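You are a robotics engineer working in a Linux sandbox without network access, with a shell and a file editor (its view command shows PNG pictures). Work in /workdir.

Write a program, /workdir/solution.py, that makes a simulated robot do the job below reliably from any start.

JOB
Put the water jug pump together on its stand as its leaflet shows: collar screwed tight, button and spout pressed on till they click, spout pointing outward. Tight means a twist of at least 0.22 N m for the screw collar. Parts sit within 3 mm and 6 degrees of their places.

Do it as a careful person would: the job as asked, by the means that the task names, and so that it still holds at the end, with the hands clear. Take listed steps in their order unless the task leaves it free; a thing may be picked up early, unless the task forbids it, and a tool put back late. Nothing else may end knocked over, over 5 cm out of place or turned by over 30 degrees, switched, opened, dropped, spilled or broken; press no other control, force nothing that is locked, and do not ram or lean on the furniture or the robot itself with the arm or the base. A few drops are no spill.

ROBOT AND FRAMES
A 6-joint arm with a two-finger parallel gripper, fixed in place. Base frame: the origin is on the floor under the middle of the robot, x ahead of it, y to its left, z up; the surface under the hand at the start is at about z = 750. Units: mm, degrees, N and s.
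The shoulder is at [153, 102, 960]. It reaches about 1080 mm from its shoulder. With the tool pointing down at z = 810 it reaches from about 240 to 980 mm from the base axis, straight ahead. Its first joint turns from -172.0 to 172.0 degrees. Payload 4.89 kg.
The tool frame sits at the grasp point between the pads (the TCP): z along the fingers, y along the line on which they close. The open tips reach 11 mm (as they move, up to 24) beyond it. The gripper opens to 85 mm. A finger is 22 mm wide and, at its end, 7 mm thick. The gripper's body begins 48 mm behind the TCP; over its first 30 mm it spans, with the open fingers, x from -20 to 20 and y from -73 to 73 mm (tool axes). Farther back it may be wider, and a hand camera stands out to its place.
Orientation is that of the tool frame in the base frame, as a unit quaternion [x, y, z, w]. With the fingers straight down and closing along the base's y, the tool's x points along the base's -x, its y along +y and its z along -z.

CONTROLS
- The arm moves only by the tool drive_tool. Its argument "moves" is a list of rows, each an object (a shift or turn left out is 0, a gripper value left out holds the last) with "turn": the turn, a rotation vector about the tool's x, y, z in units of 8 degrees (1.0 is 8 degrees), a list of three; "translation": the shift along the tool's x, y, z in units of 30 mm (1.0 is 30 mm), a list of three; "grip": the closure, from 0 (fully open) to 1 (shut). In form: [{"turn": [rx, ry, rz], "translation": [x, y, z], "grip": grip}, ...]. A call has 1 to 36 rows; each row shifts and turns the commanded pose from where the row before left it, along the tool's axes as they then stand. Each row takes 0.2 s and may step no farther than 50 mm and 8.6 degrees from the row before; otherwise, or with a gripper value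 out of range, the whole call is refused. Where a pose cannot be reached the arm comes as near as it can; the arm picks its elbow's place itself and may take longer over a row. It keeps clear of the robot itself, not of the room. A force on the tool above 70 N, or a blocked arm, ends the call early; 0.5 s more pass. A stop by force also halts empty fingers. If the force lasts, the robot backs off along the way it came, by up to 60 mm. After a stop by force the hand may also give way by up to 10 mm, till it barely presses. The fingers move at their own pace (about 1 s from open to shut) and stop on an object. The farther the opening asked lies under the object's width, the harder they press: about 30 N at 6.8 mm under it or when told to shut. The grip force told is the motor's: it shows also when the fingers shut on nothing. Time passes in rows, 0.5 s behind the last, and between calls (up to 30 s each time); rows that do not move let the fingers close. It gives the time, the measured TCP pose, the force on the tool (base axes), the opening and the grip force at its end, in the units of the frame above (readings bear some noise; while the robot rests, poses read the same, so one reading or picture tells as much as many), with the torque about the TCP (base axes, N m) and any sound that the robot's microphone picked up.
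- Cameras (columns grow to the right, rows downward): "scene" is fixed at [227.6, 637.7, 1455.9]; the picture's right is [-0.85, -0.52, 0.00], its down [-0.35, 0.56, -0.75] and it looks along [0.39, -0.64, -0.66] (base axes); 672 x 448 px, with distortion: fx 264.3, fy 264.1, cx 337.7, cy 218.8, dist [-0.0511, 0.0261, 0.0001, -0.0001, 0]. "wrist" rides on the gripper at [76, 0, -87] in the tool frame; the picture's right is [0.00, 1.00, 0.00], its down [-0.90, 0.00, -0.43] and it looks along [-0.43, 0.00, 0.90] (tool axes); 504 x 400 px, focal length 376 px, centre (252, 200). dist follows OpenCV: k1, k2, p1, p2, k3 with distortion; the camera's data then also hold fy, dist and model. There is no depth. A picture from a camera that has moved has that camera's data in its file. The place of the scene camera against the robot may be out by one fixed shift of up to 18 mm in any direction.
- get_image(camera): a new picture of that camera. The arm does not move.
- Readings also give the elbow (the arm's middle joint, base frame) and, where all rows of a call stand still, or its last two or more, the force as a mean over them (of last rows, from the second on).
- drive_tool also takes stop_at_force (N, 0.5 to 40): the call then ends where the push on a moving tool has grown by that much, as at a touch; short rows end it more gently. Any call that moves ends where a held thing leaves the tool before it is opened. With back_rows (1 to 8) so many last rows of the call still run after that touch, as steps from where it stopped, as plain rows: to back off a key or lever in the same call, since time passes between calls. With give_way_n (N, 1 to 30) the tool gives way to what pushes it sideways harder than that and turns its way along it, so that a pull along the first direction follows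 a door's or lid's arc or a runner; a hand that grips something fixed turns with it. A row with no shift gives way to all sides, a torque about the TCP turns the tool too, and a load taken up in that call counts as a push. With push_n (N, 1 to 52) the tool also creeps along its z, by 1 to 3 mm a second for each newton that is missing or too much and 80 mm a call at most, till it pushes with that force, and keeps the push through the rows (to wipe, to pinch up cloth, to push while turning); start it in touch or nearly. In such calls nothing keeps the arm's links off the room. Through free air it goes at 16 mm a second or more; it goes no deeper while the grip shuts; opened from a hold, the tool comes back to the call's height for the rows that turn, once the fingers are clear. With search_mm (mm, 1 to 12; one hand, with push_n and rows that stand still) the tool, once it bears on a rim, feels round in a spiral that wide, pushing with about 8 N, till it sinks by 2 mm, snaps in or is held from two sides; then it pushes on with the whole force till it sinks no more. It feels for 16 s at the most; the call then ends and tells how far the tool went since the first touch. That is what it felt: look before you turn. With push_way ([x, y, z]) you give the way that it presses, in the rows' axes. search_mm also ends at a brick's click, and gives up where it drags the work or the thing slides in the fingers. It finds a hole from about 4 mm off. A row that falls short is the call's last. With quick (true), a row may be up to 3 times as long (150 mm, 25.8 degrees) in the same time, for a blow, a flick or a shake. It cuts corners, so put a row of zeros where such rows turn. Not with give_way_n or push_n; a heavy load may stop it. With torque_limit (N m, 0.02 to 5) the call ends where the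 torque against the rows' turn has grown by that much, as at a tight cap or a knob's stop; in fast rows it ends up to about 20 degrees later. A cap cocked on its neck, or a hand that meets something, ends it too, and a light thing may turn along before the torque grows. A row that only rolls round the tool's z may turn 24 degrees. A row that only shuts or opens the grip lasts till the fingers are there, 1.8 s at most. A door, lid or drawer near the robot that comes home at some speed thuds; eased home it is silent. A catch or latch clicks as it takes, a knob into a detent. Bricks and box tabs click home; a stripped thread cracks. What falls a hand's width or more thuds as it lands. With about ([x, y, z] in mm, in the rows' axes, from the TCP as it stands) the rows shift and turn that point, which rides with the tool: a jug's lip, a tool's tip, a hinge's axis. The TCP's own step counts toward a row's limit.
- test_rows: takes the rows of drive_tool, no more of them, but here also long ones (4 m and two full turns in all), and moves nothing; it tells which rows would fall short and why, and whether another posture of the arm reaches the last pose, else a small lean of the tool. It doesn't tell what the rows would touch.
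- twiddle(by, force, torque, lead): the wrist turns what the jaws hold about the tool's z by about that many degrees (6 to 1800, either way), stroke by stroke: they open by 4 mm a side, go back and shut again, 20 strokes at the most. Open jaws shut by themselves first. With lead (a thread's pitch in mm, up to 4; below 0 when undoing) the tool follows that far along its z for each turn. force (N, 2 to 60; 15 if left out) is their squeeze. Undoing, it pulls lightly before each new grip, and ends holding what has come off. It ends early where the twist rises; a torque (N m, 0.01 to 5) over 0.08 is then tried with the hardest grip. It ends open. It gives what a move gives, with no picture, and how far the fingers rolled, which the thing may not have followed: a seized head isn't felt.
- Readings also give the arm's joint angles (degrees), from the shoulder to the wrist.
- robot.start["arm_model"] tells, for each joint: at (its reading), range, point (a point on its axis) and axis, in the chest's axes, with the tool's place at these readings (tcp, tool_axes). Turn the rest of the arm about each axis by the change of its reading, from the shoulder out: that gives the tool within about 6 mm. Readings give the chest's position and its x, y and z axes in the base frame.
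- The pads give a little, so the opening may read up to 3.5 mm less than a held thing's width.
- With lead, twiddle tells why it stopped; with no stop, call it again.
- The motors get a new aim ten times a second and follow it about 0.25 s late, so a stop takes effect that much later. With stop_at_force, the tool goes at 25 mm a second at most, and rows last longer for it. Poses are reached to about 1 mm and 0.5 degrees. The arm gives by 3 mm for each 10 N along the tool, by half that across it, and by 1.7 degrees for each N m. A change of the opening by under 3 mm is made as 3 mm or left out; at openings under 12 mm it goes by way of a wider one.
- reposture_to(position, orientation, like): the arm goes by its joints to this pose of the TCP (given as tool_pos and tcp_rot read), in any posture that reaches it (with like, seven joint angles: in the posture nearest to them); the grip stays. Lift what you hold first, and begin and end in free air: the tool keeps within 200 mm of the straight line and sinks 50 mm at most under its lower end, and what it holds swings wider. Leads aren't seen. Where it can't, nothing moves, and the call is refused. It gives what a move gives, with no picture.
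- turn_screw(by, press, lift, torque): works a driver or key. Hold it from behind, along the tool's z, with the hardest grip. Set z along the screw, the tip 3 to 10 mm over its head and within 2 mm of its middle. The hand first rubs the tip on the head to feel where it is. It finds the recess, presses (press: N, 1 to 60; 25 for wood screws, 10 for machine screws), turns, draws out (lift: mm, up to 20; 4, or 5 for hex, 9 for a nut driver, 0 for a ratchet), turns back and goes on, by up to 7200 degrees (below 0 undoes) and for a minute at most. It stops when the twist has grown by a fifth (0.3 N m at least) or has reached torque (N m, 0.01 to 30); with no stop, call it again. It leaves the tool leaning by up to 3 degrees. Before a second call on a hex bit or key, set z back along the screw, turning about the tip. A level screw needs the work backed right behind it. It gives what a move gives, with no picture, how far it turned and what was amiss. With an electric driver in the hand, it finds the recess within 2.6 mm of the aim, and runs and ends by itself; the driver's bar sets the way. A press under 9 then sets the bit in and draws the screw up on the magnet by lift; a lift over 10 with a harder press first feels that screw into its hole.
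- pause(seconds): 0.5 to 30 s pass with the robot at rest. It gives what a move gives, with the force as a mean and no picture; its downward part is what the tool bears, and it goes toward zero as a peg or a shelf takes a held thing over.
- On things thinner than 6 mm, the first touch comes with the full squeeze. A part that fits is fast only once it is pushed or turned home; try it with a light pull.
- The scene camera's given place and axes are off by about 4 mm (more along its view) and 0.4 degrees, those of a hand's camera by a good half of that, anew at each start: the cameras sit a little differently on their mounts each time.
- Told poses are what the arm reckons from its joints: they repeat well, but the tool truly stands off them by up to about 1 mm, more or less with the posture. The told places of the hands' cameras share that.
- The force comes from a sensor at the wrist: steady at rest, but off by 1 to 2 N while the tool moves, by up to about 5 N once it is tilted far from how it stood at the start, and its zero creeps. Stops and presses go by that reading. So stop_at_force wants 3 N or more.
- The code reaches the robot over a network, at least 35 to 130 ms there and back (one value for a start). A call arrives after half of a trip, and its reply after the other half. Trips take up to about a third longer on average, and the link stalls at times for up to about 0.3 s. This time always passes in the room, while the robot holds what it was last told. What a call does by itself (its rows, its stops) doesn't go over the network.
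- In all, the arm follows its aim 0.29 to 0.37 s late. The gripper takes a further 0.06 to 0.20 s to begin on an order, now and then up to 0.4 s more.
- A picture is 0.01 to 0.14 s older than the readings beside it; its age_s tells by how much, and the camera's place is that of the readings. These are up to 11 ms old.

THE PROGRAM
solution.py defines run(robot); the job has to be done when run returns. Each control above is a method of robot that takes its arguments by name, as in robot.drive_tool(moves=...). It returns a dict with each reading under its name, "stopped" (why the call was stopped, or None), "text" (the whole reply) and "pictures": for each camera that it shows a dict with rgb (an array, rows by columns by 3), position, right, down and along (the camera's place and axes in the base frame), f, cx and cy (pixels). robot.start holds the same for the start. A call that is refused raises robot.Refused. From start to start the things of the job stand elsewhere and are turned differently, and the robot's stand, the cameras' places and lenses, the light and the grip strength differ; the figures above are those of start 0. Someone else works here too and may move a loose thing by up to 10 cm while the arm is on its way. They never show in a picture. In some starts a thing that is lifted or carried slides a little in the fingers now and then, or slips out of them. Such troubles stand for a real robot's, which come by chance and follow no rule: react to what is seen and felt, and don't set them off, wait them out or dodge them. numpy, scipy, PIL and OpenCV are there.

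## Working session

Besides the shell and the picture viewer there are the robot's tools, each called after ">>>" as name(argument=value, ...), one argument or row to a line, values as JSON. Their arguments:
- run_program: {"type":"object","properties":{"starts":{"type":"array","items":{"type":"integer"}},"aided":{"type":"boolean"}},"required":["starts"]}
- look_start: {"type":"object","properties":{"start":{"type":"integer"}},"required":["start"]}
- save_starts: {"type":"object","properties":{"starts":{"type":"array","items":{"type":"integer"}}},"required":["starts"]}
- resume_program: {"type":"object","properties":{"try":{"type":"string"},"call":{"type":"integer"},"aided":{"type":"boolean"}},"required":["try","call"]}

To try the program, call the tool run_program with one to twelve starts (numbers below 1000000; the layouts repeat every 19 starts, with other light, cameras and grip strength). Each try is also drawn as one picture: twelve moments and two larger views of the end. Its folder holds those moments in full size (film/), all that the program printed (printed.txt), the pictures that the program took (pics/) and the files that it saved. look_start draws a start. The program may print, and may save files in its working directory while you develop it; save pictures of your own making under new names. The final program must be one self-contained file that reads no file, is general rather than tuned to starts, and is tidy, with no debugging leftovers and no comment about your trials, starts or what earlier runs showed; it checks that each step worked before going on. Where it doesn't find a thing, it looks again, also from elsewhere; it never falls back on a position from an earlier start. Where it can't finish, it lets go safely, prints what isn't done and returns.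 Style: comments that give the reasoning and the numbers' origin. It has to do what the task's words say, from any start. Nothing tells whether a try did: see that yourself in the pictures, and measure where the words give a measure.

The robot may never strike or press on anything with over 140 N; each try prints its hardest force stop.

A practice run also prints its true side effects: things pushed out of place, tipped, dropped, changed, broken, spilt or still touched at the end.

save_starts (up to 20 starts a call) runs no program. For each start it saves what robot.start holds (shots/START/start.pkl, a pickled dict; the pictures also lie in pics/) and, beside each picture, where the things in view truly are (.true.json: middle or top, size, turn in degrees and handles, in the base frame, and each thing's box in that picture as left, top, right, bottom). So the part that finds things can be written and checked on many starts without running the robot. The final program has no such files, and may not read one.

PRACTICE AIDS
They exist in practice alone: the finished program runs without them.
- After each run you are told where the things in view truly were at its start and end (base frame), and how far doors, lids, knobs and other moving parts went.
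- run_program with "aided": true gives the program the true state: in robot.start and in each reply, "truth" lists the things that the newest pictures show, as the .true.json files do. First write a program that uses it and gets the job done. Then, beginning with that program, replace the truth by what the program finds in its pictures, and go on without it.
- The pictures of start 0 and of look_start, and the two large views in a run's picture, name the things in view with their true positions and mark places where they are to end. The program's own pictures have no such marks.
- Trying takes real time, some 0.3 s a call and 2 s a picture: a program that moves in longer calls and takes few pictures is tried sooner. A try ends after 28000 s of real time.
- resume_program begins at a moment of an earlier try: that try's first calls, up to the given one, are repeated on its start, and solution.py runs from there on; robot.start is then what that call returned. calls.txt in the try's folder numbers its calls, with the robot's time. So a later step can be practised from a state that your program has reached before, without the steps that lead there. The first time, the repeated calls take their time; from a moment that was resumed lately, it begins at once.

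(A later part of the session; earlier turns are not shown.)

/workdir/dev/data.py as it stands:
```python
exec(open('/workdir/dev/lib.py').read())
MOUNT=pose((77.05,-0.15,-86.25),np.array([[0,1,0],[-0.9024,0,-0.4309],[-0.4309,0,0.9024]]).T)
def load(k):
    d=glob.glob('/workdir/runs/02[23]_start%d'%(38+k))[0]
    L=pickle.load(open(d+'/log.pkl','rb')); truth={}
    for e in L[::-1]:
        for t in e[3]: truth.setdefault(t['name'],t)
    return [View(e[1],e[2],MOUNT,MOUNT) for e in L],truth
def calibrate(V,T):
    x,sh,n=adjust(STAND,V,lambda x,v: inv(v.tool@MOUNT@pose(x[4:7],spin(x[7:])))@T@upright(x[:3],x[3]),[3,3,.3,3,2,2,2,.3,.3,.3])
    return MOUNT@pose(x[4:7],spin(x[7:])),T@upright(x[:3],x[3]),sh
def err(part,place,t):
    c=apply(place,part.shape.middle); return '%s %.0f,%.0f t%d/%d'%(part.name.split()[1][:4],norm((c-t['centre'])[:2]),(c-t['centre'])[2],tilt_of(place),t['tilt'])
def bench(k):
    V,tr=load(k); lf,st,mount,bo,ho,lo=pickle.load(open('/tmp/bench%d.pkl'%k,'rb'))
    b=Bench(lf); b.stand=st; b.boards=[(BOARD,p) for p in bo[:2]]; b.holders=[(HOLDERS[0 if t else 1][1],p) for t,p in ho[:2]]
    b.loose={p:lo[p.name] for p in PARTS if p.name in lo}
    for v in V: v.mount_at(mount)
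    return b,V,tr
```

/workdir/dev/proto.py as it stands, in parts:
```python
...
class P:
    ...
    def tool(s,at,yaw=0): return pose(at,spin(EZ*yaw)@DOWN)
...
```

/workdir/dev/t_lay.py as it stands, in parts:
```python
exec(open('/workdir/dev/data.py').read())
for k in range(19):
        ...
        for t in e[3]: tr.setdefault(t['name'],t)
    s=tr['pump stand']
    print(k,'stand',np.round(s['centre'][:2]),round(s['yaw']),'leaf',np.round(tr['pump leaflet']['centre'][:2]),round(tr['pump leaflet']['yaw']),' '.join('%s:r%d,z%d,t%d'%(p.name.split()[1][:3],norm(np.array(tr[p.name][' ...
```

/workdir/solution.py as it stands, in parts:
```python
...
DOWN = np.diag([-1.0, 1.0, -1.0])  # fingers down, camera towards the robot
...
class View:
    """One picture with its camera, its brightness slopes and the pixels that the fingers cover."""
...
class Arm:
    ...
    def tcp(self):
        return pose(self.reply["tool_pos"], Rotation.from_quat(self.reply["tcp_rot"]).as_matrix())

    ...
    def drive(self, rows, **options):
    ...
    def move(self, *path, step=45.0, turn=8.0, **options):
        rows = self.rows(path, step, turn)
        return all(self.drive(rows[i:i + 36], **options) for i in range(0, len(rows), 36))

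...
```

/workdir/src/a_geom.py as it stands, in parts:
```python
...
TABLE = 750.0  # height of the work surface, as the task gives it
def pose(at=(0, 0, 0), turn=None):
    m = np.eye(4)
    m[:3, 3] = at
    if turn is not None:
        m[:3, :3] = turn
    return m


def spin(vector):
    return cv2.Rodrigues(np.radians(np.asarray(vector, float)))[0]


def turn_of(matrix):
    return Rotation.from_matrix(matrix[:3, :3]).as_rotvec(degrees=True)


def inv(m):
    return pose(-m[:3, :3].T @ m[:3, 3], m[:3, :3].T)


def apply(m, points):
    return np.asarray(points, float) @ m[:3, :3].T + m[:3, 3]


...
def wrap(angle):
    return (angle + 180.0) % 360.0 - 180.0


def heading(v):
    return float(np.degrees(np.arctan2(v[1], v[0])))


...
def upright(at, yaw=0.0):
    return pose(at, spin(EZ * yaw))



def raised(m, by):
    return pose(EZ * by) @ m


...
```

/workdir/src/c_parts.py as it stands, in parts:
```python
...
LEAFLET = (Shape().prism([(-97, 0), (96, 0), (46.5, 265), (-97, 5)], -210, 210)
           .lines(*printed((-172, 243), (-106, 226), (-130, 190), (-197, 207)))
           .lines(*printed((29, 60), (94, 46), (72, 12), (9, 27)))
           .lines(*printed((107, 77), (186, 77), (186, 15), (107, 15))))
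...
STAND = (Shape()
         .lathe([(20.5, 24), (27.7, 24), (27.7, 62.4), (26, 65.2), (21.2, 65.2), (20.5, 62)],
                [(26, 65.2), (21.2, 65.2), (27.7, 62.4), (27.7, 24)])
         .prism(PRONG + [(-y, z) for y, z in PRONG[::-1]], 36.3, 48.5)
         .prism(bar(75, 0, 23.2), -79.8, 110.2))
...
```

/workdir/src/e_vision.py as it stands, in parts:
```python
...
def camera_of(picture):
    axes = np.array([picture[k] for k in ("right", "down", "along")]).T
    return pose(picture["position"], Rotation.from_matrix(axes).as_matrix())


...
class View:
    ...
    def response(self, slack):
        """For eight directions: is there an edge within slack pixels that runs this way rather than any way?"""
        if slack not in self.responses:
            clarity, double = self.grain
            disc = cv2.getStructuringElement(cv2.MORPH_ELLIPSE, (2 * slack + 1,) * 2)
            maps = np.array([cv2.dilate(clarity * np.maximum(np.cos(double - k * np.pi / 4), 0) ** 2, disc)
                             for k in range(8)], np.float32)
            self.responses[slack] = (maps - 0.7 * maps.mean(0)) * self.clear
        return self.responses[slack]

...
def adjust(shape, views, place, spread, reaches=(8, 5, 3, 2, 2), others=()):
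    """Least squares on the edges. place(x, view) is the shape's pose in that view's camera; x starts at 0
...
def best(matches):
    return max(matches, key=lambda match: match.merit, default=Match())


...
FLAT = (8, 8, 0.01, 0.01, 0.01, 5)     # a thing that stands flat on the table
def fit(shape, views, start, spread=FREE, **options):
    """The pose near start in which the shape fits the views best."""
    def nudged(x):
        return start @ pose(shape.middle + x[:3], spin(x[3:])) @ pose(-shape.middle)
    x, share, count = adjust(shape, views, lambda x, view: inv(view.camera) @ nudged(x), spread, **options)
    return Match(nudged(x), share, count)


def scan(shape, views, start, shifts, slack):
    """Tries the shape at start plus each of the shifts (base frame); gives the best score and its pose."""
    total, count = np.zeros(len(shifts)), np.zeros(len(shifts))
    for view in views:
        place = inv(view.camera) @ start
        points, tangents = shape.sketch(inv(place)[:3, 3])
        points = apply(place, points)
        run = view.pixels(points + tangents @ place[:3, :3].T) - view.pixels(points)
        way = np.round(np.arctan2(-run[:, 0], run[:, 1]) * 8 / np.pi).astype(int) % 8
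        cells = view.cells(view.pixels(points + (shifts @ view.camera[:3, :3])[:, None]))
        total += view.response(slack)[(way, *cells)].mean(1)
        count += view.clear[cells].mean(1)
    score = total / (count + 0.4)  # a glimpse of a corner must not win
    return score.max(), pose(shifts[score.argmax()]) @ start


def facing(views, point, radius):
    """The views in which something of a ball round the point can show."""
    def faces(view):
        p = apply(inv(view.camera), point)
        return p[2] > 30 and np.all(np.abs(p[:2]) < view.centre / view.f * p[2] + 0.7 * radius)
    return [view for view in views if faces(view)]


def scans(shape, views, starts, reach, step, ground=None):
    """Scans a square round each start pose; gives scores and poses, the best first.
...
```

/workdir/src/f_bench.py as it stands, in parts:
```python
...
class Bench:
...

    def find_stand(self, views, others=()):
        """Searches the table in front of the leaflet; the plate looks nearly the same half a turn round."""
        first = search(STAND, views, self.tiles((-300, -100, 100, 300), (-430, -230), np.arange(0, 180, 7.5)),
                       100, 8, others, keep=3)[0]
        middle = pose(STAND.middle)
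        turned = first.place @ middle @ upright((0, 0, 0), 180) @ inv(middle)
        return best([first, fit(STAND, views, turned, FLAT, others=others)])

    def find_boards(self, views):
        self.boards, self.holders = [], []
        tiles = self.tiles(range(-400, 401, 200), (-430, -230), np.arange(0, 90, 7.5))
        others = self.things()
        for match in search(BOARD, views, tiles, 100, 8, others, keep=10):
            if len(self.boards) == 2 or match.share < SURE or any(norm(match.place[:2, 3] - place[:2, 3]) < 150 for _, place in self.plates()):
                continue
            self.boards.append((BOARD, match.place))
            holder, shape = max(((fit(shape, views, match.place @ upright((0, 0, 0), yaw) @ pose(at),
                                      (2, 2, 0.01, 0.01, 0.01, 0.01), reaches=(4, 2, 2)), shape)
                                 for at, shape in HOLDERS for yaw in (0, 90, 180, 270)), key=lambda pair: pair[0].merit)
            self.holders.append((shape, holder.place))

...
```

```bash
cd /workdir && python3 - <<'E'
import re
p='src/e_vision.py'; s=open(p).read()
s=s.replace('''            self.responses[slack] = (maps - 0.7 * maps.mean(0)) * self.clear
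''','''            self.responses[slack] = (100 * (maps - 0.7 * maps.mean(0)) * self.clear).astype(np.int8)
''').replace('''        total += view.response(slack)[(way, *cells)].mean(1)
''','''        total += view.response(slack)[(way, *cells)].mean(1) / 100
''').replace('''"""For eight directions: is there an edge within slack pixels that runs this way rather than any way?"""''','''"""For eight directions, in percent: does an edge within slack pixels run this way rather than any way?"""''')
s+='''

def calibrate(views, stand, mount):
    """Fits the stand and the camera's pose on the hand together, in views that turn round the stand.
    The camera may be 8 mm off along the fingers, too far for one fit, so it starts from three depths."""
    def fitted(stand, mount):
        def seats(x):
            return stand @ upright(x[:3], x[3]), mount @ pose(x[4:7], spin(x[7:]))
        x, share, _ = adjust(STAND, views, lambda x, view: inv(view.tool @ seats(x)[1]) @ seats(x)[0],
                             (4, 4, 0.3, 3, 3, 3, 3, 0.3, 0.3, 0.3), reaches=(14, 8, 5, 3, 2, 2))
        return (share, *seats(x))
    return max((fitted(stand, raised(mount, depth)) for depth in (-6, 0, 6)), key=lambda result: result[0])
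'''
open(p,'w').write(s)
p='src/f_bench.py'; s=open(p).read()
a=s.index('    def find_stand'); b=s.index('    def find_boards')
s=s[:a]+'''    def find_stand(self, views, others=()):
        """Searches the table in front of the leaflet. The plate looks the same half a turn round, so each find
        is tried both ways; its height is left free, to take up what the camera's place is off."""
        tiles = self.tiles((-300, -100, 100, 300), (-430, -230), np.arange(0, 180, 7.5))
        middle = pose(STAND.middle)
        found = best(fit(STAND, facing(views, place[:3, 3], STAND.radius), place @ middle @ upright((0, 0, 0), yaw) @ inv(middle),
                         (8, 8, 5, 0.01, 0.01, 5), reaches=(14, 8, 5, 3, 2, 2), others=others)
                     for _, place in scans(STAND, views, tiles, 100, 8)[:4] for yaw in (0, 180))
        found.place[2, 3] = TABLE
        return found

'''+s[b:]
open(p,'w').write(s)
E
cat > dev/t_cal.py <<'E'
exec(open('/workdir/dev/lib.py').read())
_cal=calibrate
exec(open('/workdir/dev/data.py').read().replace("exec(open('/workdir/dev/lib.py').read())",""))
for k in eval(sys.argv[1]):
    V,tr=load(k); t0=time.time(); t=tr['pump leaflet']
    b=Bench(fit(LEAFLET,V[:15],upright((*t['centre'][:2],750),t['yaw']),FLAT).place)
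    m=b.find_stand(V[5:15]); t1=time.time(); m2=b.find_stand(V[15:16]); t2=time.time()
    sh,st,mo=_cal(V[15:],m2.place,MOUNT)
    e=lambda T:'%s %.1f'%((apply(T,STAND.middle)-tr['pump stand']['centre'])[:2].round(1),wrap(heading(T[:3,0])-tr['pump stand']['yaw']))
    print(k,'survey %.2f'%m.share,e(m.place),'| one %.2f'%m2.share,e(m2.place),'| cal %.2f'%sh,e(st),'mount',(mo-MOUNT)[:3,3].round(1),turn_of(inv(MOUNT)@mo).round(2),'t %.1f %.1f %.1f'%(t1-t0,t2-t1,time.time()-t2),flush=True)
E
(OMP_NUM_THREADS=1 python3 dev/t_cal.py "range(0,10)" > /tmp/a.txt &  OMP_NUM_THREADS=1 python3 dev/t_cal.py "range(10,19)" > /tmp/b.txt; wait); cat /tmp/a.txt /tmp/b.txt
```

```text
0 survey 0.54 [-2.6  3.1] 0.7 | one 0.77 [-2.   3.3] 0.4 | cal 0.79 [-0.1  0.7] 0.1 mount [-2.3  0.3  1. ] [ 0.03 -0.49  0.19] t 6.2 0.9 0.7
1 survey 0.49 [ 0.5 -2.4] -0.2 | one 0.76 [ 1.8 -3. ] 0.3 | cal 0.73 [0.2 0.5] -0.0 mount [-0.1  3.3 -7.1] [0.07 0.02 0.3 ] t 5.3 0.8 0.7
2 survey 0.52 [-2.5 -1.4] 0.1 | one 0.79 [-1.8 -1.3] 0.1 | cal 0.78 [ 0.2 -0.7] 0.1 mount [-1.5  1.1  0.6] [-0.1  -0.01 -0.01] t 5.7 0.8 0.7
3 survey 0.58 [-1.5 -0.7] 0.1 | one 0.76 [-0.5 -0.8] 0.3 | cal 0.77 [-0.6 -0.6] -0.0 mount [-0.2  1.6 -1. ] [-0.06 -0.3   0.28] t 5.4 0.7 0.7
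4 survey 0.59 [ 0.3 -0. ] -0.0 | one 0.77 [ 0.7 -0.4] 0.0 | cal 0.76 [-0.3 -0.4] -0.0 mount [ 0.6  0.  -2.4] [-0.   -0.06  0.01] t 5.2 0.8 0.7
5 survey 0.49 [-3.5 -1.2] -0.2 | one 0.76 [-2.4 -1.6] 0.0 | cal 0.74 [-0.1 -0.3] -0.0 mount [-2.8  1.1  1.6] [-0.01 -0.02  0.09] t 5.8 0.8 0.7
6 survey 0.58 [-1.2  0. ] -0.3 | one 0.81 [-0.5 -0.4] -0.3 | cal 0.80 [-0.2 -0.4] -0.3 mount [-0.2  0.4  0.9] [-0.09 -0.1   0.05] t 6.0 0.8 0.7
7 survey 0.51 [0.  1.2] 0.5 | one 0.71 [0.5 0.7] 0.8 | cal 0.72 [-0.1 -0.1] 0.5 mount [ 0.9  1.4 -3.6] [-0.05 -0.35  0.29] t 5.3 0.8 0.7
8 survey 0.51 [-1.5 -1.3] -0.2 | one 0.79 [-0.4 -1.6] 0.1 | cal 0.77 [ 0.1 -0.5] -0.2 mount [ 0.7  1.6 -1.8] [-0.29 -0.14  0.26] t 5.6 0.8 0.7
9 survey 0.63 [24.5 20.7] -1.1 | one 0.81 [25.2 20.2] -1.2 | cal 0.29 [25.6 21.4] -0.9 mount [-0.7  0.9 -0.7] [ 0.07  0.09 -0.3 ] t 6.0 0.8 0.7
10 survey 0.46 [-3.7 -1.5] 0.7 | one 0.74 [-2.5 -1. ] -0.1 | cal 0.73 [-0.1  0.8] 0.0 mount [-2.8 -0.2 -3.3] [-0.09 -0.07 -0.1 ] t 5.4 0.9 0.7
11 survey 0.47 [-2.6 -0.2] -0.2 | one 0.78 [-1.5 -0.4] -0.3 | cal 0.76 [ 0.7 -1.2] -0.3 mount [-1.9 -0.1  0.5] [-0.14 -0.12 -0.02] t 5.5 0.8 0.7
12 survey 0.53 [-1.5 -1.4] -0.7 | one 0.83 [-0.4 -1.7] -0.0 | cal 0.80 [0.  0.6] 0.3 mount [-0.4  1.7 -2.4] [-0.05  0.15 -0.38] t 5.7 0.8 0.7
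13 survey 0.52 [ 2.4 -1.5] -0.1 | one 0.78 [ 3.2 -1.6] 0.4 | cal 0.77 [ 0.1 -0.5] 0.3 mount [ 0.7  1.3 -8. ] [0.31 0.04 0.13] t 5.7 0.8 0.7
14 survey 0.49 [-0.4 -2.1] -0.5 | one 0.75 [ 0.9 -2.6] -0.1 | cal 0.78 [0.3 0.1] -0.1 mount [-0.5  0.7 -1.7] [0.03 0.34 0.17] t 5.5 0.8 0.7
15 survey 0.55 [-2.3 -0.5] 0.3 | one 0.76 [-1.3 -0.2] 0.4 | cal 0.78 [ 0.1 -0.5] 0.4 mount [-2.1 -0.4 -1. ] [ 0.06 -0.05  0.01] t 5.7 0.8 0.7
16 survey 0.51 [-1.7  0.1] -0.2 | one 0.82 [-0.9 -0. ] 0.5 | cal 0.79 [-0.6  0.2] 0.1 mount [-0.7  1.4 -0.8] [ 0.01 -0.25  0.27] t 6.1 1.0 0.8
17 survey 0.55 [ 1.1 -0.2] 0.1 | one 0.73 [ 1.9 -0.2] -0.1 | cal 0.71 [-0.  -0.6] 0.2 mount [ 2.2 -0.1 -6.9] [-0.13 -0.02 -0.22] t 6.1 0.8 0.7
18 survey 0.46 [-2.1 -0.8] -0.2 | one 0.72 [-0.9 -1.5] 0.3 | cal 0.74 [0.5 0.1] 0.4 mount [-1.3  0.8 -5.8] [-0.13  0.08 -0.01] t 6.0 0.9 1.0
```

```bash
cd /workdir && grep -n "def calibrate" -A3 src/e_vision.py | head; grep -n "def find_stand" -A14 src/f_bench.py; python3 - <<'E'
import pickle
s=pickle.load(open('/workdir/shots/0/start.pkl','rb'))
print(s.keys()); print(s['text']); print({k:v for k,v in s['pictures']['wrist'].items() if k!='rgb'})
E
cat runs/016_start14/printed.txt | head -60
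```

```text
262:def calibrate(views, stand, mount):
263-    """Fits the stand and the camera's pose on the hand together, in views that turn round the stand.
264-    The camera may be 8 mm off along the fingers, too far for one fit, so it starts from three depths."""
265-    def fitted(stand, mount):
75:    def find_stand(self, views, others=()):
76-        """Searches the table in front of the leaflet. The plate looks the same half a turn round, so each find
77-        is tried both ways; its height is left free, to take up what the camera's place is off."""
78-        tiles = self.tiles((-300, -100, 100, 300), (-430, -230), np.arange(0, 180, 7.5))
79-        middle = pose(STAND.middle)
80-        found = best(fit(STAND, facing(views, place[:3, 3], STAND.radius), place @ middle @ upright((0, 0, 0), yaw) @ inv(middle),
81-                         (8, 8, 5, 0.01, 0.01, 5), reaches=(14, 8, 5, 3, 2, 2), others=others)
82-                     for _, place in scans(STAND, views, tiles, 100, 8)[:4] for yaw in (0, 180))
83-        found.place[2, 3] = TABLE
84-        return found
85-
86-    def find_boards(self, views):
87-        self.boards, self.holders = [], []
88-        tiles = self.tiles(range(-400, 401, 200), (-430, -230), np.arange(0, 90, 7.5))
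89-        others = self.things()
dict_keys(['stopped', 'text', 'clock', 'tool_pos', 'tcp_rot', 'wrist_force', 'ft_torque', 'finger_gap', 'gripper_force', 'joint angles', 'elbow', 'chest position', 'chest axes', 'pictures', 'arm_model'])
clock: 0.0
tool_pos: [555.8, -271.0, 1080.5]
tcp_rot: [0.001, 1.0, -0.001, 0.0]
wrist_force: [0.0, 0.0, 0.0]
ft_torque: [0.0, 0.0, 0.0]
finger_gap: 85.3
gripper_force: 0.1
joint angles: [-42.4, 8.3, 0.0, 90.2, 98.5, 90.1, -42.3]
elbow: [109.8, -35.9, 1381.2]
chest position: [-0.1, -0.0, 960.1]
chest axes: [[1.0, 0.0004, 0.0], [-0.0004, 1.0, 0.0], [0.0, 0.0, 1.0]]
{'position': array([ 478.7, -271. , 1167. ]), 'right': array([ 2.4e-03,  1.0e+00, -6.0e-04]), 'down': array([ 0.9025, -0.0019,  0.4308]), 'along': array([ 0.4308, -0.0016, -0.9025]), 'f': 375.6, 'cx': 252.0, 'cy': 200.0, 'age_s': 0.02}
begin [655.5  98.2 863.6] F [-0.1, -0.6, 0.4] T [0.1, -0.1, 0.45] gap 58.9 26.9 None []
open [654.7  97.5 863.5] F [-0.4, -0.3, 0.8] T [0.04, -0.05, -0.01] gap 68.8 0.1 None ['mean force: [-0.32, -0.57, 0.33]']
TRUE {'name': 'screw collar', 'centre': [655.0, 99.0, 847.0], 'size': [59.0, 59.0, 20.0], 'yaw': -35.0, 'tilt': 0, 'foot_top_z': [837.0, 857.0]}
press button [457.8  -87.79 749.25] 0.5088623696506309 0.9313247318817769
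at [457.  -88.3 773.9] F [-0.5, 0.2, 0.7] T [-0.03, -0.07, 0.0] gap 64.8 0.1 None []
grip [457.  -88.3 774. ] F [-0.2, 0.0, 0.5] T [-0.01, -0.04, 0.0] gap 48.4 19.7 None ['mean force: [-0.28, -0.04, 0.72]']
lifted [ 456.3  -87.1 1000.1] F [-0.6, -0.6, -0.1] T [0.07, -0.07, -0.03] gap 48.4 18.8 None []
inhand [0.26 0.59 0.41] [-0.08  0.24  0.  ] 0.7158930909785304
seat [653.6  97.3 923.3] F [0.5, -0.2, 1.2] T [0.03, 0.03, 0.01] gap 48.4 19.5 stopped in row 9: the force on the tool changed by as much as was asked; the commanded pose now lies on the row's line, as far along as the tool got []
part z 149.08810826415788 xy [0.61 0.17]
    [([654.0, 99.0, 909.0], -167.0, 0), ([654.0, 99.0, 876.0], -77.0, 0), ([651.0, 78.0, 821.0], -97.0, 0), ([652.0, 84.0, 790.0], -96.0, 0)]
push4 [653.7  97.4 923.2] F [0.3, -0.2, 3.3] T [0.0, 0.05, 0.01] gap 48.4 19.2 None ['mean force: [0.12, -0.13, 3.25]']
148.85810826415798
    [([654.0, 99.0, 909.0], -167.0, 0), ([654.0, 99.0, 876.0], -77.0, 0), ([651.0, 78.0, 821.0], -97.0, 0), ([652.0, 84.0, 790.0], -96.0, 0)]
push8 [654.   97.4 923.2] F [-0.4, -0.3, 7.3] T [0.03, 0.0, 0.0] gap 48.4 19.3 None ['mean force: [-0.2, -0.07, 6.83]']
148.85810826415798
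    [([654.0, 99.0, 909.0], -167.0, 0), ([654.0, 99.0, 876.0], -77.0, 0), ([651.0, 78.0, 821.0], -97.0, 0), ([652.0, 84.0, 790.0], -96.0, 0)]
push12 [653.8  97.4 923.1] F [-0.8, 0.1, 12.0] T [-0.01, 0.11, 0.0] gap 48.4 19.4 None ['mean force: [0.74, -0.13, 11.12]']
148.75961956797482
    [([654.0, 99.0, 909.0], -167.0, 0), ([654.0, 99.0, 876.0], -77.0, 0), ([651.0, 78.0, 821.0], -97.0, 0), ([652.0, 84.0, 790.0], -96.0, 0)]
push16 [653.9  97.5 922.6] F [-0.2, -1.1, 15.7] T [-0.03, 0.03, 0.0] gap 48.4 19.8 None ['mean force: [0.07, 0.58, 14.89]']
148.26141643727817
    [([654.0, 99.0, 909.0], -167.0, 0), ([654.0, 99.0, 876.0], -77.0, 0), ([651.0, 78.0, 821.0], -97.0, 0), ([652.0, 84.0, 790.0], -96.0, 0)]
push20 [653.9  97.4 920.2] F [0.6, 0.0, 18.4] T [-0.02, 0.0, -0.01] gap 48.4 19.5 None ['mean force: [0.46, 0.15, 17.45]']
145.86293805127912
    [([654.0, 99.0, 909.0], -166.0, 0), ([654.0, 99.0, 876.0], -77.0, 0), ([651.0, 78.0, 821.0], -97.0, 0), ([652.0, 84.0, 790.0], -96.0, 0)]
push25 [654.1  97.7 914.9] F [-0.2, -0.8, 19.0] T [0.08, -0.05, 0.0] gap 48.4 19.0 None ['mean force: [-0.56, -0.35, 19.52]']
140.56293805127905
    [([654.0, 99.0, 909.0], -166.0, 0), ([654.0, 99.0, 876.0], -77.0, 0), ([651.0, 78.0, 821.0], -97.0, 0), ([652.0, 84.0, 790.0], -96.0, 0)]
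push30 [654.5  97.4 901.8] F [-0.1, -0.1, 18.6] T [0.06, 0.0, -0.01] gap 48.0 18.2 None ['mean force: [-0.4, 0.44, 19.23]']
127.46293805127902
    [([655.0, 99.0, 909.0], -167.0, 0), ([654.0, 99.0, 876.0], -77.0, 0), ([651.0, 78.0, 821.0], -97.0, 0), ([652.0, 84.0, 790.0], -96.0, 0)]
push35 [654.2  97.6 881.9] F [-2.1, 1.5, 23.8] T [0.14, 0.04, 0.02] gap 48.4 19.8 None ['mean force: [-0.84, 0.26, 17.91]', 'heard: snap']
107.5611478539156
    [([654.0, 99.0, 908.0], -166.0, 0), ([654.0, 99.0, 876.0], -77.0, 0), ([651.0, 78.0, 821.0], -97.0, 0), ([652.0, 84.0, 790.0], -96.0, 0)]
push40 [654.5  97.6 881.8] F [-4.8, 1.5, 39.1] T [0.15, 0.14, 0.01] gap 48.8 20.1 None ['mean force: [-4.7, 1.47, 37.17]']
107.46285362603749
    [([655.0, 99.0, 907.0], -166.0, 0), ([655.0, 99.0, 876.0], -77.0, 0), ([651.0, 78.0, 821.0], -97.0, 0), ([652.0, 84.0, 790.0], -96.0, 0)]
open [654.6  97.8 881.8] F [-0.2, -0.6, 0.5] T [0.07, -0.03, 0.0] gap 56.4 0.1 None ['mean force: [-0.05, -0.38, 0.63]']
TRUE {'name': 'press button', 'centre': [655.0, 99.0, 908.0], 'size': [49.0, 49.0, 19.0], 'yaw': -166.0, 'tilt': 0, 'foot_top_z': [898.0, 917.0]}
pump spout [ 670.02 -165.99  762.57] 1.7781215043768532 0.6690822726424909
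at [ 671.5 -167.3  822.7] F [0.2, -0.3, 0.3] T [0.04, 0.04, 0.01] gap 33.5 0.0 None []
grip [ 671.3 -167.3  823.1] F [-0.4, 0.5, 1.4] T [-0.04, 0.1, 0.0] gap 10.4 23.9 None ['mean force: [-0.4, 0.08, 0.9]']
lifted [ 670.8 -166.8 1000. ] F [0.1, -0.2, -0.2] T [0.03, 0.04, -0.04] gap 10.4 25.0 None []
inhand [ 0.63 -1.11 -0.  ] [-1.03 -1.01 -1.34] 0.32306497937523604
seat [649.2  33.  891. ] F [0.3, -1.0, 2.0] T [-0.08, -0.04, -0.02] gap 10.4 24.5 stopped in row 8: the force on the tool changed by as much as was asked; the commanded pose now lies on the row's line, as far along as the tool got []
part z 80.5391859479065 xy [65.68  1.39]
    [([645.0, 2.0, 844.0], -97.0, 32), ([653.0, 92.0, 878.0], -76.0, 6), ([651.0, 77.0, 822.0], -97.0, 6), ([652.0, 84.0, 790.0], -96.0, 0)]
push4 [648.8  33.2 890.8] F [0.4, -2.2, 2.9] T [-0.14, -0.06, -0.02] gap 10.4 24.7 None ['mean force: [0.38, -1.96, 3.45]']
80.21577272124921
    [([645.0, 2.0, 844.0], -97.0, 31), ([653.0, 91.0, 879.0], -76.0, 7), ([651.0, 76.0, 822.0], -97.0, 7), ([652.0, 84.0, 790.0], -96.0, 0)]
push8 [649.1  33.  890.6] F [0.2, -2.9, 7.5] T [-0.08, 0.0, -0.02] gap 10.4 24.9 None ['mean force: [-0.81, -2.7, 7.13]']
80.0131497443025
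    [([645.0, 2.0, 844.0], -97.0, 31), ([653.0, 90.0, 879.0], -76.0, 8), ([651.0, 76.0, 822.0], -97.0, 8), ([652.0, 84.0, 790.0], -96.0, 0)]
push12 [649.8  32.  890. ] F [-0.6, -4.9, 11.7] T [-0.2, 0.11, -0.01] gap 10.4 24.7 None ['mean force: [-0.71, -4.08, 11.14]']
79.41774836828858
    [([646.0, 1.0, 843.0], -98.0, 32), ([653.0, 90.0, 879.0], -76.0, 8), ([651.0, 76.0, 822.0], -97.0, 8), ([652.0, 84.0, 790.0], -96.0, 0)]
push16 [650.1  31.5 889.6] F [-0.8, -7.1, 15.9] T [-0.22, 0.07, -0.01] gap 10.4 23.9 None ['mean force: [-0.75, -6.11, 14.97]']
79.0166354859665
    [([646.0, 1.0, 843.0], -98.0, 33), ([653.0, 90.0, 879.0], -76.0, 8), ([651.0, 76.0, 822.0], -97.0, 8), ([652.0, 84.0, 790.0], -96.0, 0)]
```

```bash
cd /workdir && cat > dev/x1.py <<'E'
np.set_printoptions(precision=2,suppress=True,linewidth=160)
def run(robot):
    a=Arm(robot); G=pose((600,-100,1000),DOWN); a.move(G)
    def show(tag): print(tag,'err',a.tcp[:3,3]-a.aim[:3,3],turn_of(inv(a.aim)@a.tcp))
    show('first')
    for k in range(2): a.drive([{}]); show('zero')
    for d in ((.5,0,0),(.5,0,0),(-.5,0,0),(-.5,0,0),(0,1,0),(0,-1,0),(0,0,-3),(0,0,-3),(0,0,-20),(0,0,26),(30,0,0),(-30,0,0),(0,30,0),(0,-30,0)):
        a.move(pose(d)@a.aim,step=3 if abs(d[2]) else 45); show(str(d))
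    for k in range(3):
        a.move(raised(a.aim,-20),step=3,stop_at_force=6); show('guard')
    robot.pause(seconds=2); a.drive([{}]); show('pause')
E
cat src/[a-z]_*.py dev/x1.py > solution.py
```

```text
(no output)
```

>>> run_program(
  starts=[0],
)

```text
start 0: the program ran to its end; ended at 32 s after 22 calls; force stops 0; side effects: none; picture: runs/026_start0/film.png
truly, at the start (base frame, mm): pump stand middle [641.0, -75.0, 790.0], turned -71.0 degrees; neck bung middle [615.0, 273.0, 762.0], turned 123.0 degrees; pump body middle [733.0, 245.0, 787.0], turned 148.0 degrees; riser tube middle [626.0, 349.0, 784.0], turned -124.0 degrees; valve ring middle [563.0, 118.0, 765.0], turned -31.0 degrees; pump spring middle [478.0, 191.0, 782.0], turned -27.0 degrees; pump bellows middle [587.0, -400.0, 790.0], turned 161.0 degrees; screw collar middle [746.0, -361.0, 766.0], turned -79.0 degrees; press button middle [468.0, -260.0, 759.0], turned -175.0 degrees; pump spout middle [688.0, -345.0, 808.0], turned -85.0 degrees; spout board middle [630.0, -315.0, 764.0], turned -85.0 degrees
truly, at the end (base frame, mm): pump stand middle [641.0, -75.0, 790.0], turned -71.0 degrees; neck bung middle [615.0, 273.0, 762.0], turned 123.0 degrees; pump body middle [733.0, 245.0, 787.0], turned 148.0 degrees; riser tube middle [626.0, 349.0, 784.0], turned -124.0 degrees; valve ring middle [563.0, 118.0, 765.0], turned -31.0 degrees; pump spring middle [478.0, 191.0, 782.0], turned -27.0 degrees; pump bellows middle [587.0, -400.0, 790.0], turned 161.0 degrees; screw collar middle [746.0, -361.0, 766.0], turned -79.0 degrees; press button middle [468.0, -260.0, 759.0], turned -175.0 degrees; pump spout middle [688.0, -345.0, 808.0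], turned -85.0 degrees; spout board middle [630.0, -315.0, 764.0], turned -85.0 degrees; pump leaflet middle [875.0, -60.0, 883.0], turned -92.0 degrees; pump parts board middle [636.0, 159.0, 770.0], turned -90.0 degrees
first err [-0.1  0.1 -0.2] [0.23 0.11 0.11]
zero err [-0.4  0.1  0.1] [0.11 0.   0.11]
zero err [-0.4  0.1  0.1] [0.11 0.   0.11]
(0.5, 0, 0) err [-0.9  0.1  0.1] [0.11 0.   0.11]
(0.5, 0, 0) err [-0.1 -0.5  0.2] [0.11 0.   0.11]
(-0.5, 0, 0) err [ 0.4 -0.5  0.2] [0.11 0.   0.11]
(-0.5, 0, 0) err [-0.5 -0.   0.1] [0.11 0.   0.11]
(0, 1, 0) err [ 0.1 -0.1  0. ] [0.11 0.   0.11]
(0, -1, 0) err [ 0.3 -0.3  0. ] [0.11 0.   0.11]
(0, 0, -3) err [ 0.2 -0.   0.5] [0.11 0.   0.11]
(0, 0, -3) err [0.3 0.1 0.3] [0.11 0.   0.11]
(0, 0, -20) err [-0.1 -0.4  0. ] [0.11 0.   0.11]
(0, 0, 26) err [-0.3 -0.4  0.3] [0.11 0.   0.11]
(30, 0, 0) err [-0.4 -0.4  0. ] [0.11 0.11 0.11]
(-30, 0, 0) err [ 0.3  0.1 -0.4] [ 0.   -0.11  0.11]
(0, 30, 0) err [ 0.2 -0.2  0.6] [0.23 0.   0.11]
(0, -30, 0) err [-0.5 -0.3 -0.1] [ 0.   -0.    0.11]
guard err [-0.2 -0.1  0. ] [ 0.   -0.    0.11]
guard err [-0.  -0.4 -0.6] [0.11 0.   0.11]
guard err [ 0.3 -0.7 -0.8] [0.11 0.   0.11]
pause err [ 0.3 -0.6 -0.7] [0.11 0.   0.11]
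```

```bash
cd /workdir && cat > dev/x1.py <<'E'
np.set_printoptions(precision=2,suppress=True,linewidth=160)
def run(robot):
    a=Arm(robot); M=inv(a.tcp)@camera_of(robot.start['pictures']['wrist']); G=pose((630,-75,900),DOWN); a.move(G)
    T=upright((641,-75,750),-71)@pose((-15.2,0,0)); rng=np.random.default_rng(0)
    for k in range(12):
        a.move(pose(rng.uniform(-3,3,3)*(1 if k%2 else 4))@G)
        v=View(robot.get_image(camera='wrist')['pictures']['wrist'],a.gap,M,M)
        m=fit(STAND,[v],T,(8,8,5,.01,.01,5)); T=m.place
        print('err',a.tcp[:3,3]-a.aim[:3,3],'cam-tcp',v.tool[:3,3]-a.tcp[:3,3],turn_of(inv(a.aim)@v.tool),'told',m.place[:3,3],'aim',(a.aim@inv(v.tool)@m.place)[:3,3],round(m.share,2))
E
cat src/[a-z]_*.py dev/x1.py > solution.py
```

```text
(no output)
```

>>> run_program(
  starts=[0],
)

```text
start 0: the program ran to its end; ended at 17 s after 25 calls; force stops 0; side effects: none; picture: runs/027_start0/film.png
truly, at the start (base frame, mm): pump stand middle [641.0, -75.0, 790.0], turned -71.0 degrees; neck bung middle [615.0, 273.0, 762.0], turned 123.0 degrees; pump body middle [733.0, 245.0, 787.0], turned 148.0 degrees; riser tube middle [626.0, 349.0, 784.0], turned -124.0 degrees; valve ring middle [563.0, 118.0, 765.0], turned -31.0 degrees; pump spring middle [478.0, 191.0, 782.0], turned -27.0 degrees; pump bellows middle [587.0, -400.0, 790.0], turned 161.0 degrees; screw collar middle [746.0, -361.0, 766.0], turned -79.0 degrees; press button middle [468.0, -260.0, 759.0], turned -175.0 degrees; pump spout middle [688.0, -345.0, 808.0], turned -85.0 degrees; spout board middle [630.0, -315.0, 764.0], turned -85.0 degrees
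truly, at the end (base frame, mm): pump stand middle [641.0, -75.0, 790.0], turned -71.0 degrees; neck bung middle [615.0, 273.0, 762.0], turned 123.0 degrees; pump body middle [733.0, 245.0, 787.0], turned 148.0 degrees; riser tube middle [626.0, 349.0, 784.0], turned -124.0 degrees; valve ring middle [563.0, 118.0, 765.0], turned -31.0 degrees; pump spring middle [478.0, 191.0, 782.0], turned -27.0 degrees; pump bellows middle [587.0, -400.0, 790.0], turned 161.0 degrees; screw collar middle [746.0, -361.0, 766.0], turned -79.0 degrees; press button middle [468.0, -260.0, 759.0], turned -175.0 degrees; pump spout middle [688.0, -345.0, 808.0], turned -85.0 degrees; pump leaflet middle [875.0, -60.0, 883.0], turned -92.0 degrees; pump parts board middle [636.0, 159.0, 770.0], turned -90.0 degrees; spout board middle [630.0, -315.0, 764.0], turned -85.0 degrees
err [-0.19  0.53  0.02] cam-tcp [-0.12  0.03 -0.22] [0.1  0.01 0.11] told [635.38 -60.38 747.3 ] aim [635.68 -60.66 747.54] 0.67
err [ 0.2  -0.08  0.02] cam-tcp [ 0.25  0.04 -0.26] [ 0.15 -0.03  0.12] told [635.73 -60.7  747.08] aim [635.16 -60.24 747.34] 0.7
err [-0.36  0.49  0.85] cam-tcp [ 0.21  0.19 -0.59] [ 0.12 -0.01  0.11] told [635.52 -60.32 747.19] aim [635.63 -60.67 746.95] 0.73
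err [-0.31  0.6   0.48] cam-tcp [ 0.24 -0.1  -0.57] [ 0.1  -0.03  0.13] told [635.47 -60.38 747.07] aim [635.45 -60.62 747.17] 0.71
err [-0.38  0.19  0.09] cam-tcp [0.21 0.03 0.21] [ 0.1  -0.01  0.11] told [635.45 -60.4  747.34] aim [635.55 -60.35 747.09] 0.73
err [-0.15  0.02  0.45] cam-tcp [-0.15  0.01 -0.36] [ 0.14 -0.03  0.15] told [635.34 -60.45 747.08] aim [635.52 -60.08 747.01] 0.71
err [0.31 0.46 1.02] cam-tcp [ 0.   -0.06 -0.4 ] [ 0.1 -0.   0.1] told [635.78 -60.24 747.09] aim [635.44 -60.38 746.5 ] 0.71
err [-0.25 -0.12 -0.08] cam-tcp [ 0.   0.  -0.1] [ 0.11 -0.    0.12] told [635.49 -60.47 747.06] aim [635.69 -60.05 747.27] 0.71
err [0.03 0.09 0.47] cam-tcp [ 0.22  0.13 -0.38] [ 0.1  -0.01  0.11] told [635.5  -60.28 747.08] aim [635.18 -60.22 747.02] 0.72
err [-0.09  0.19  0.5 ] cam-tcp [ 0.22 -0.   -0.28] [ 0.12 -0.02  0.11] told [635.61 -60.54 747.22] aim [635.41 -60.39 747.03] 0.72
err [ 0.08  0.17 -0.24] cam-tcp [-0.08 -0.08 -0.28] [ 0.1  -0.02  0.12] told [635.39 -60.47 747.18] aim [635.32 -60.3  747.73] 0.72
err [-0.13  0.35 -0.36] cam-tcp [ 0.14 -0.02 -0.17] [ 0.13 -0.03  0.11] told [635.51 -60.57 747.07] aim [635.41 -60.56 747.63] 0.71
```

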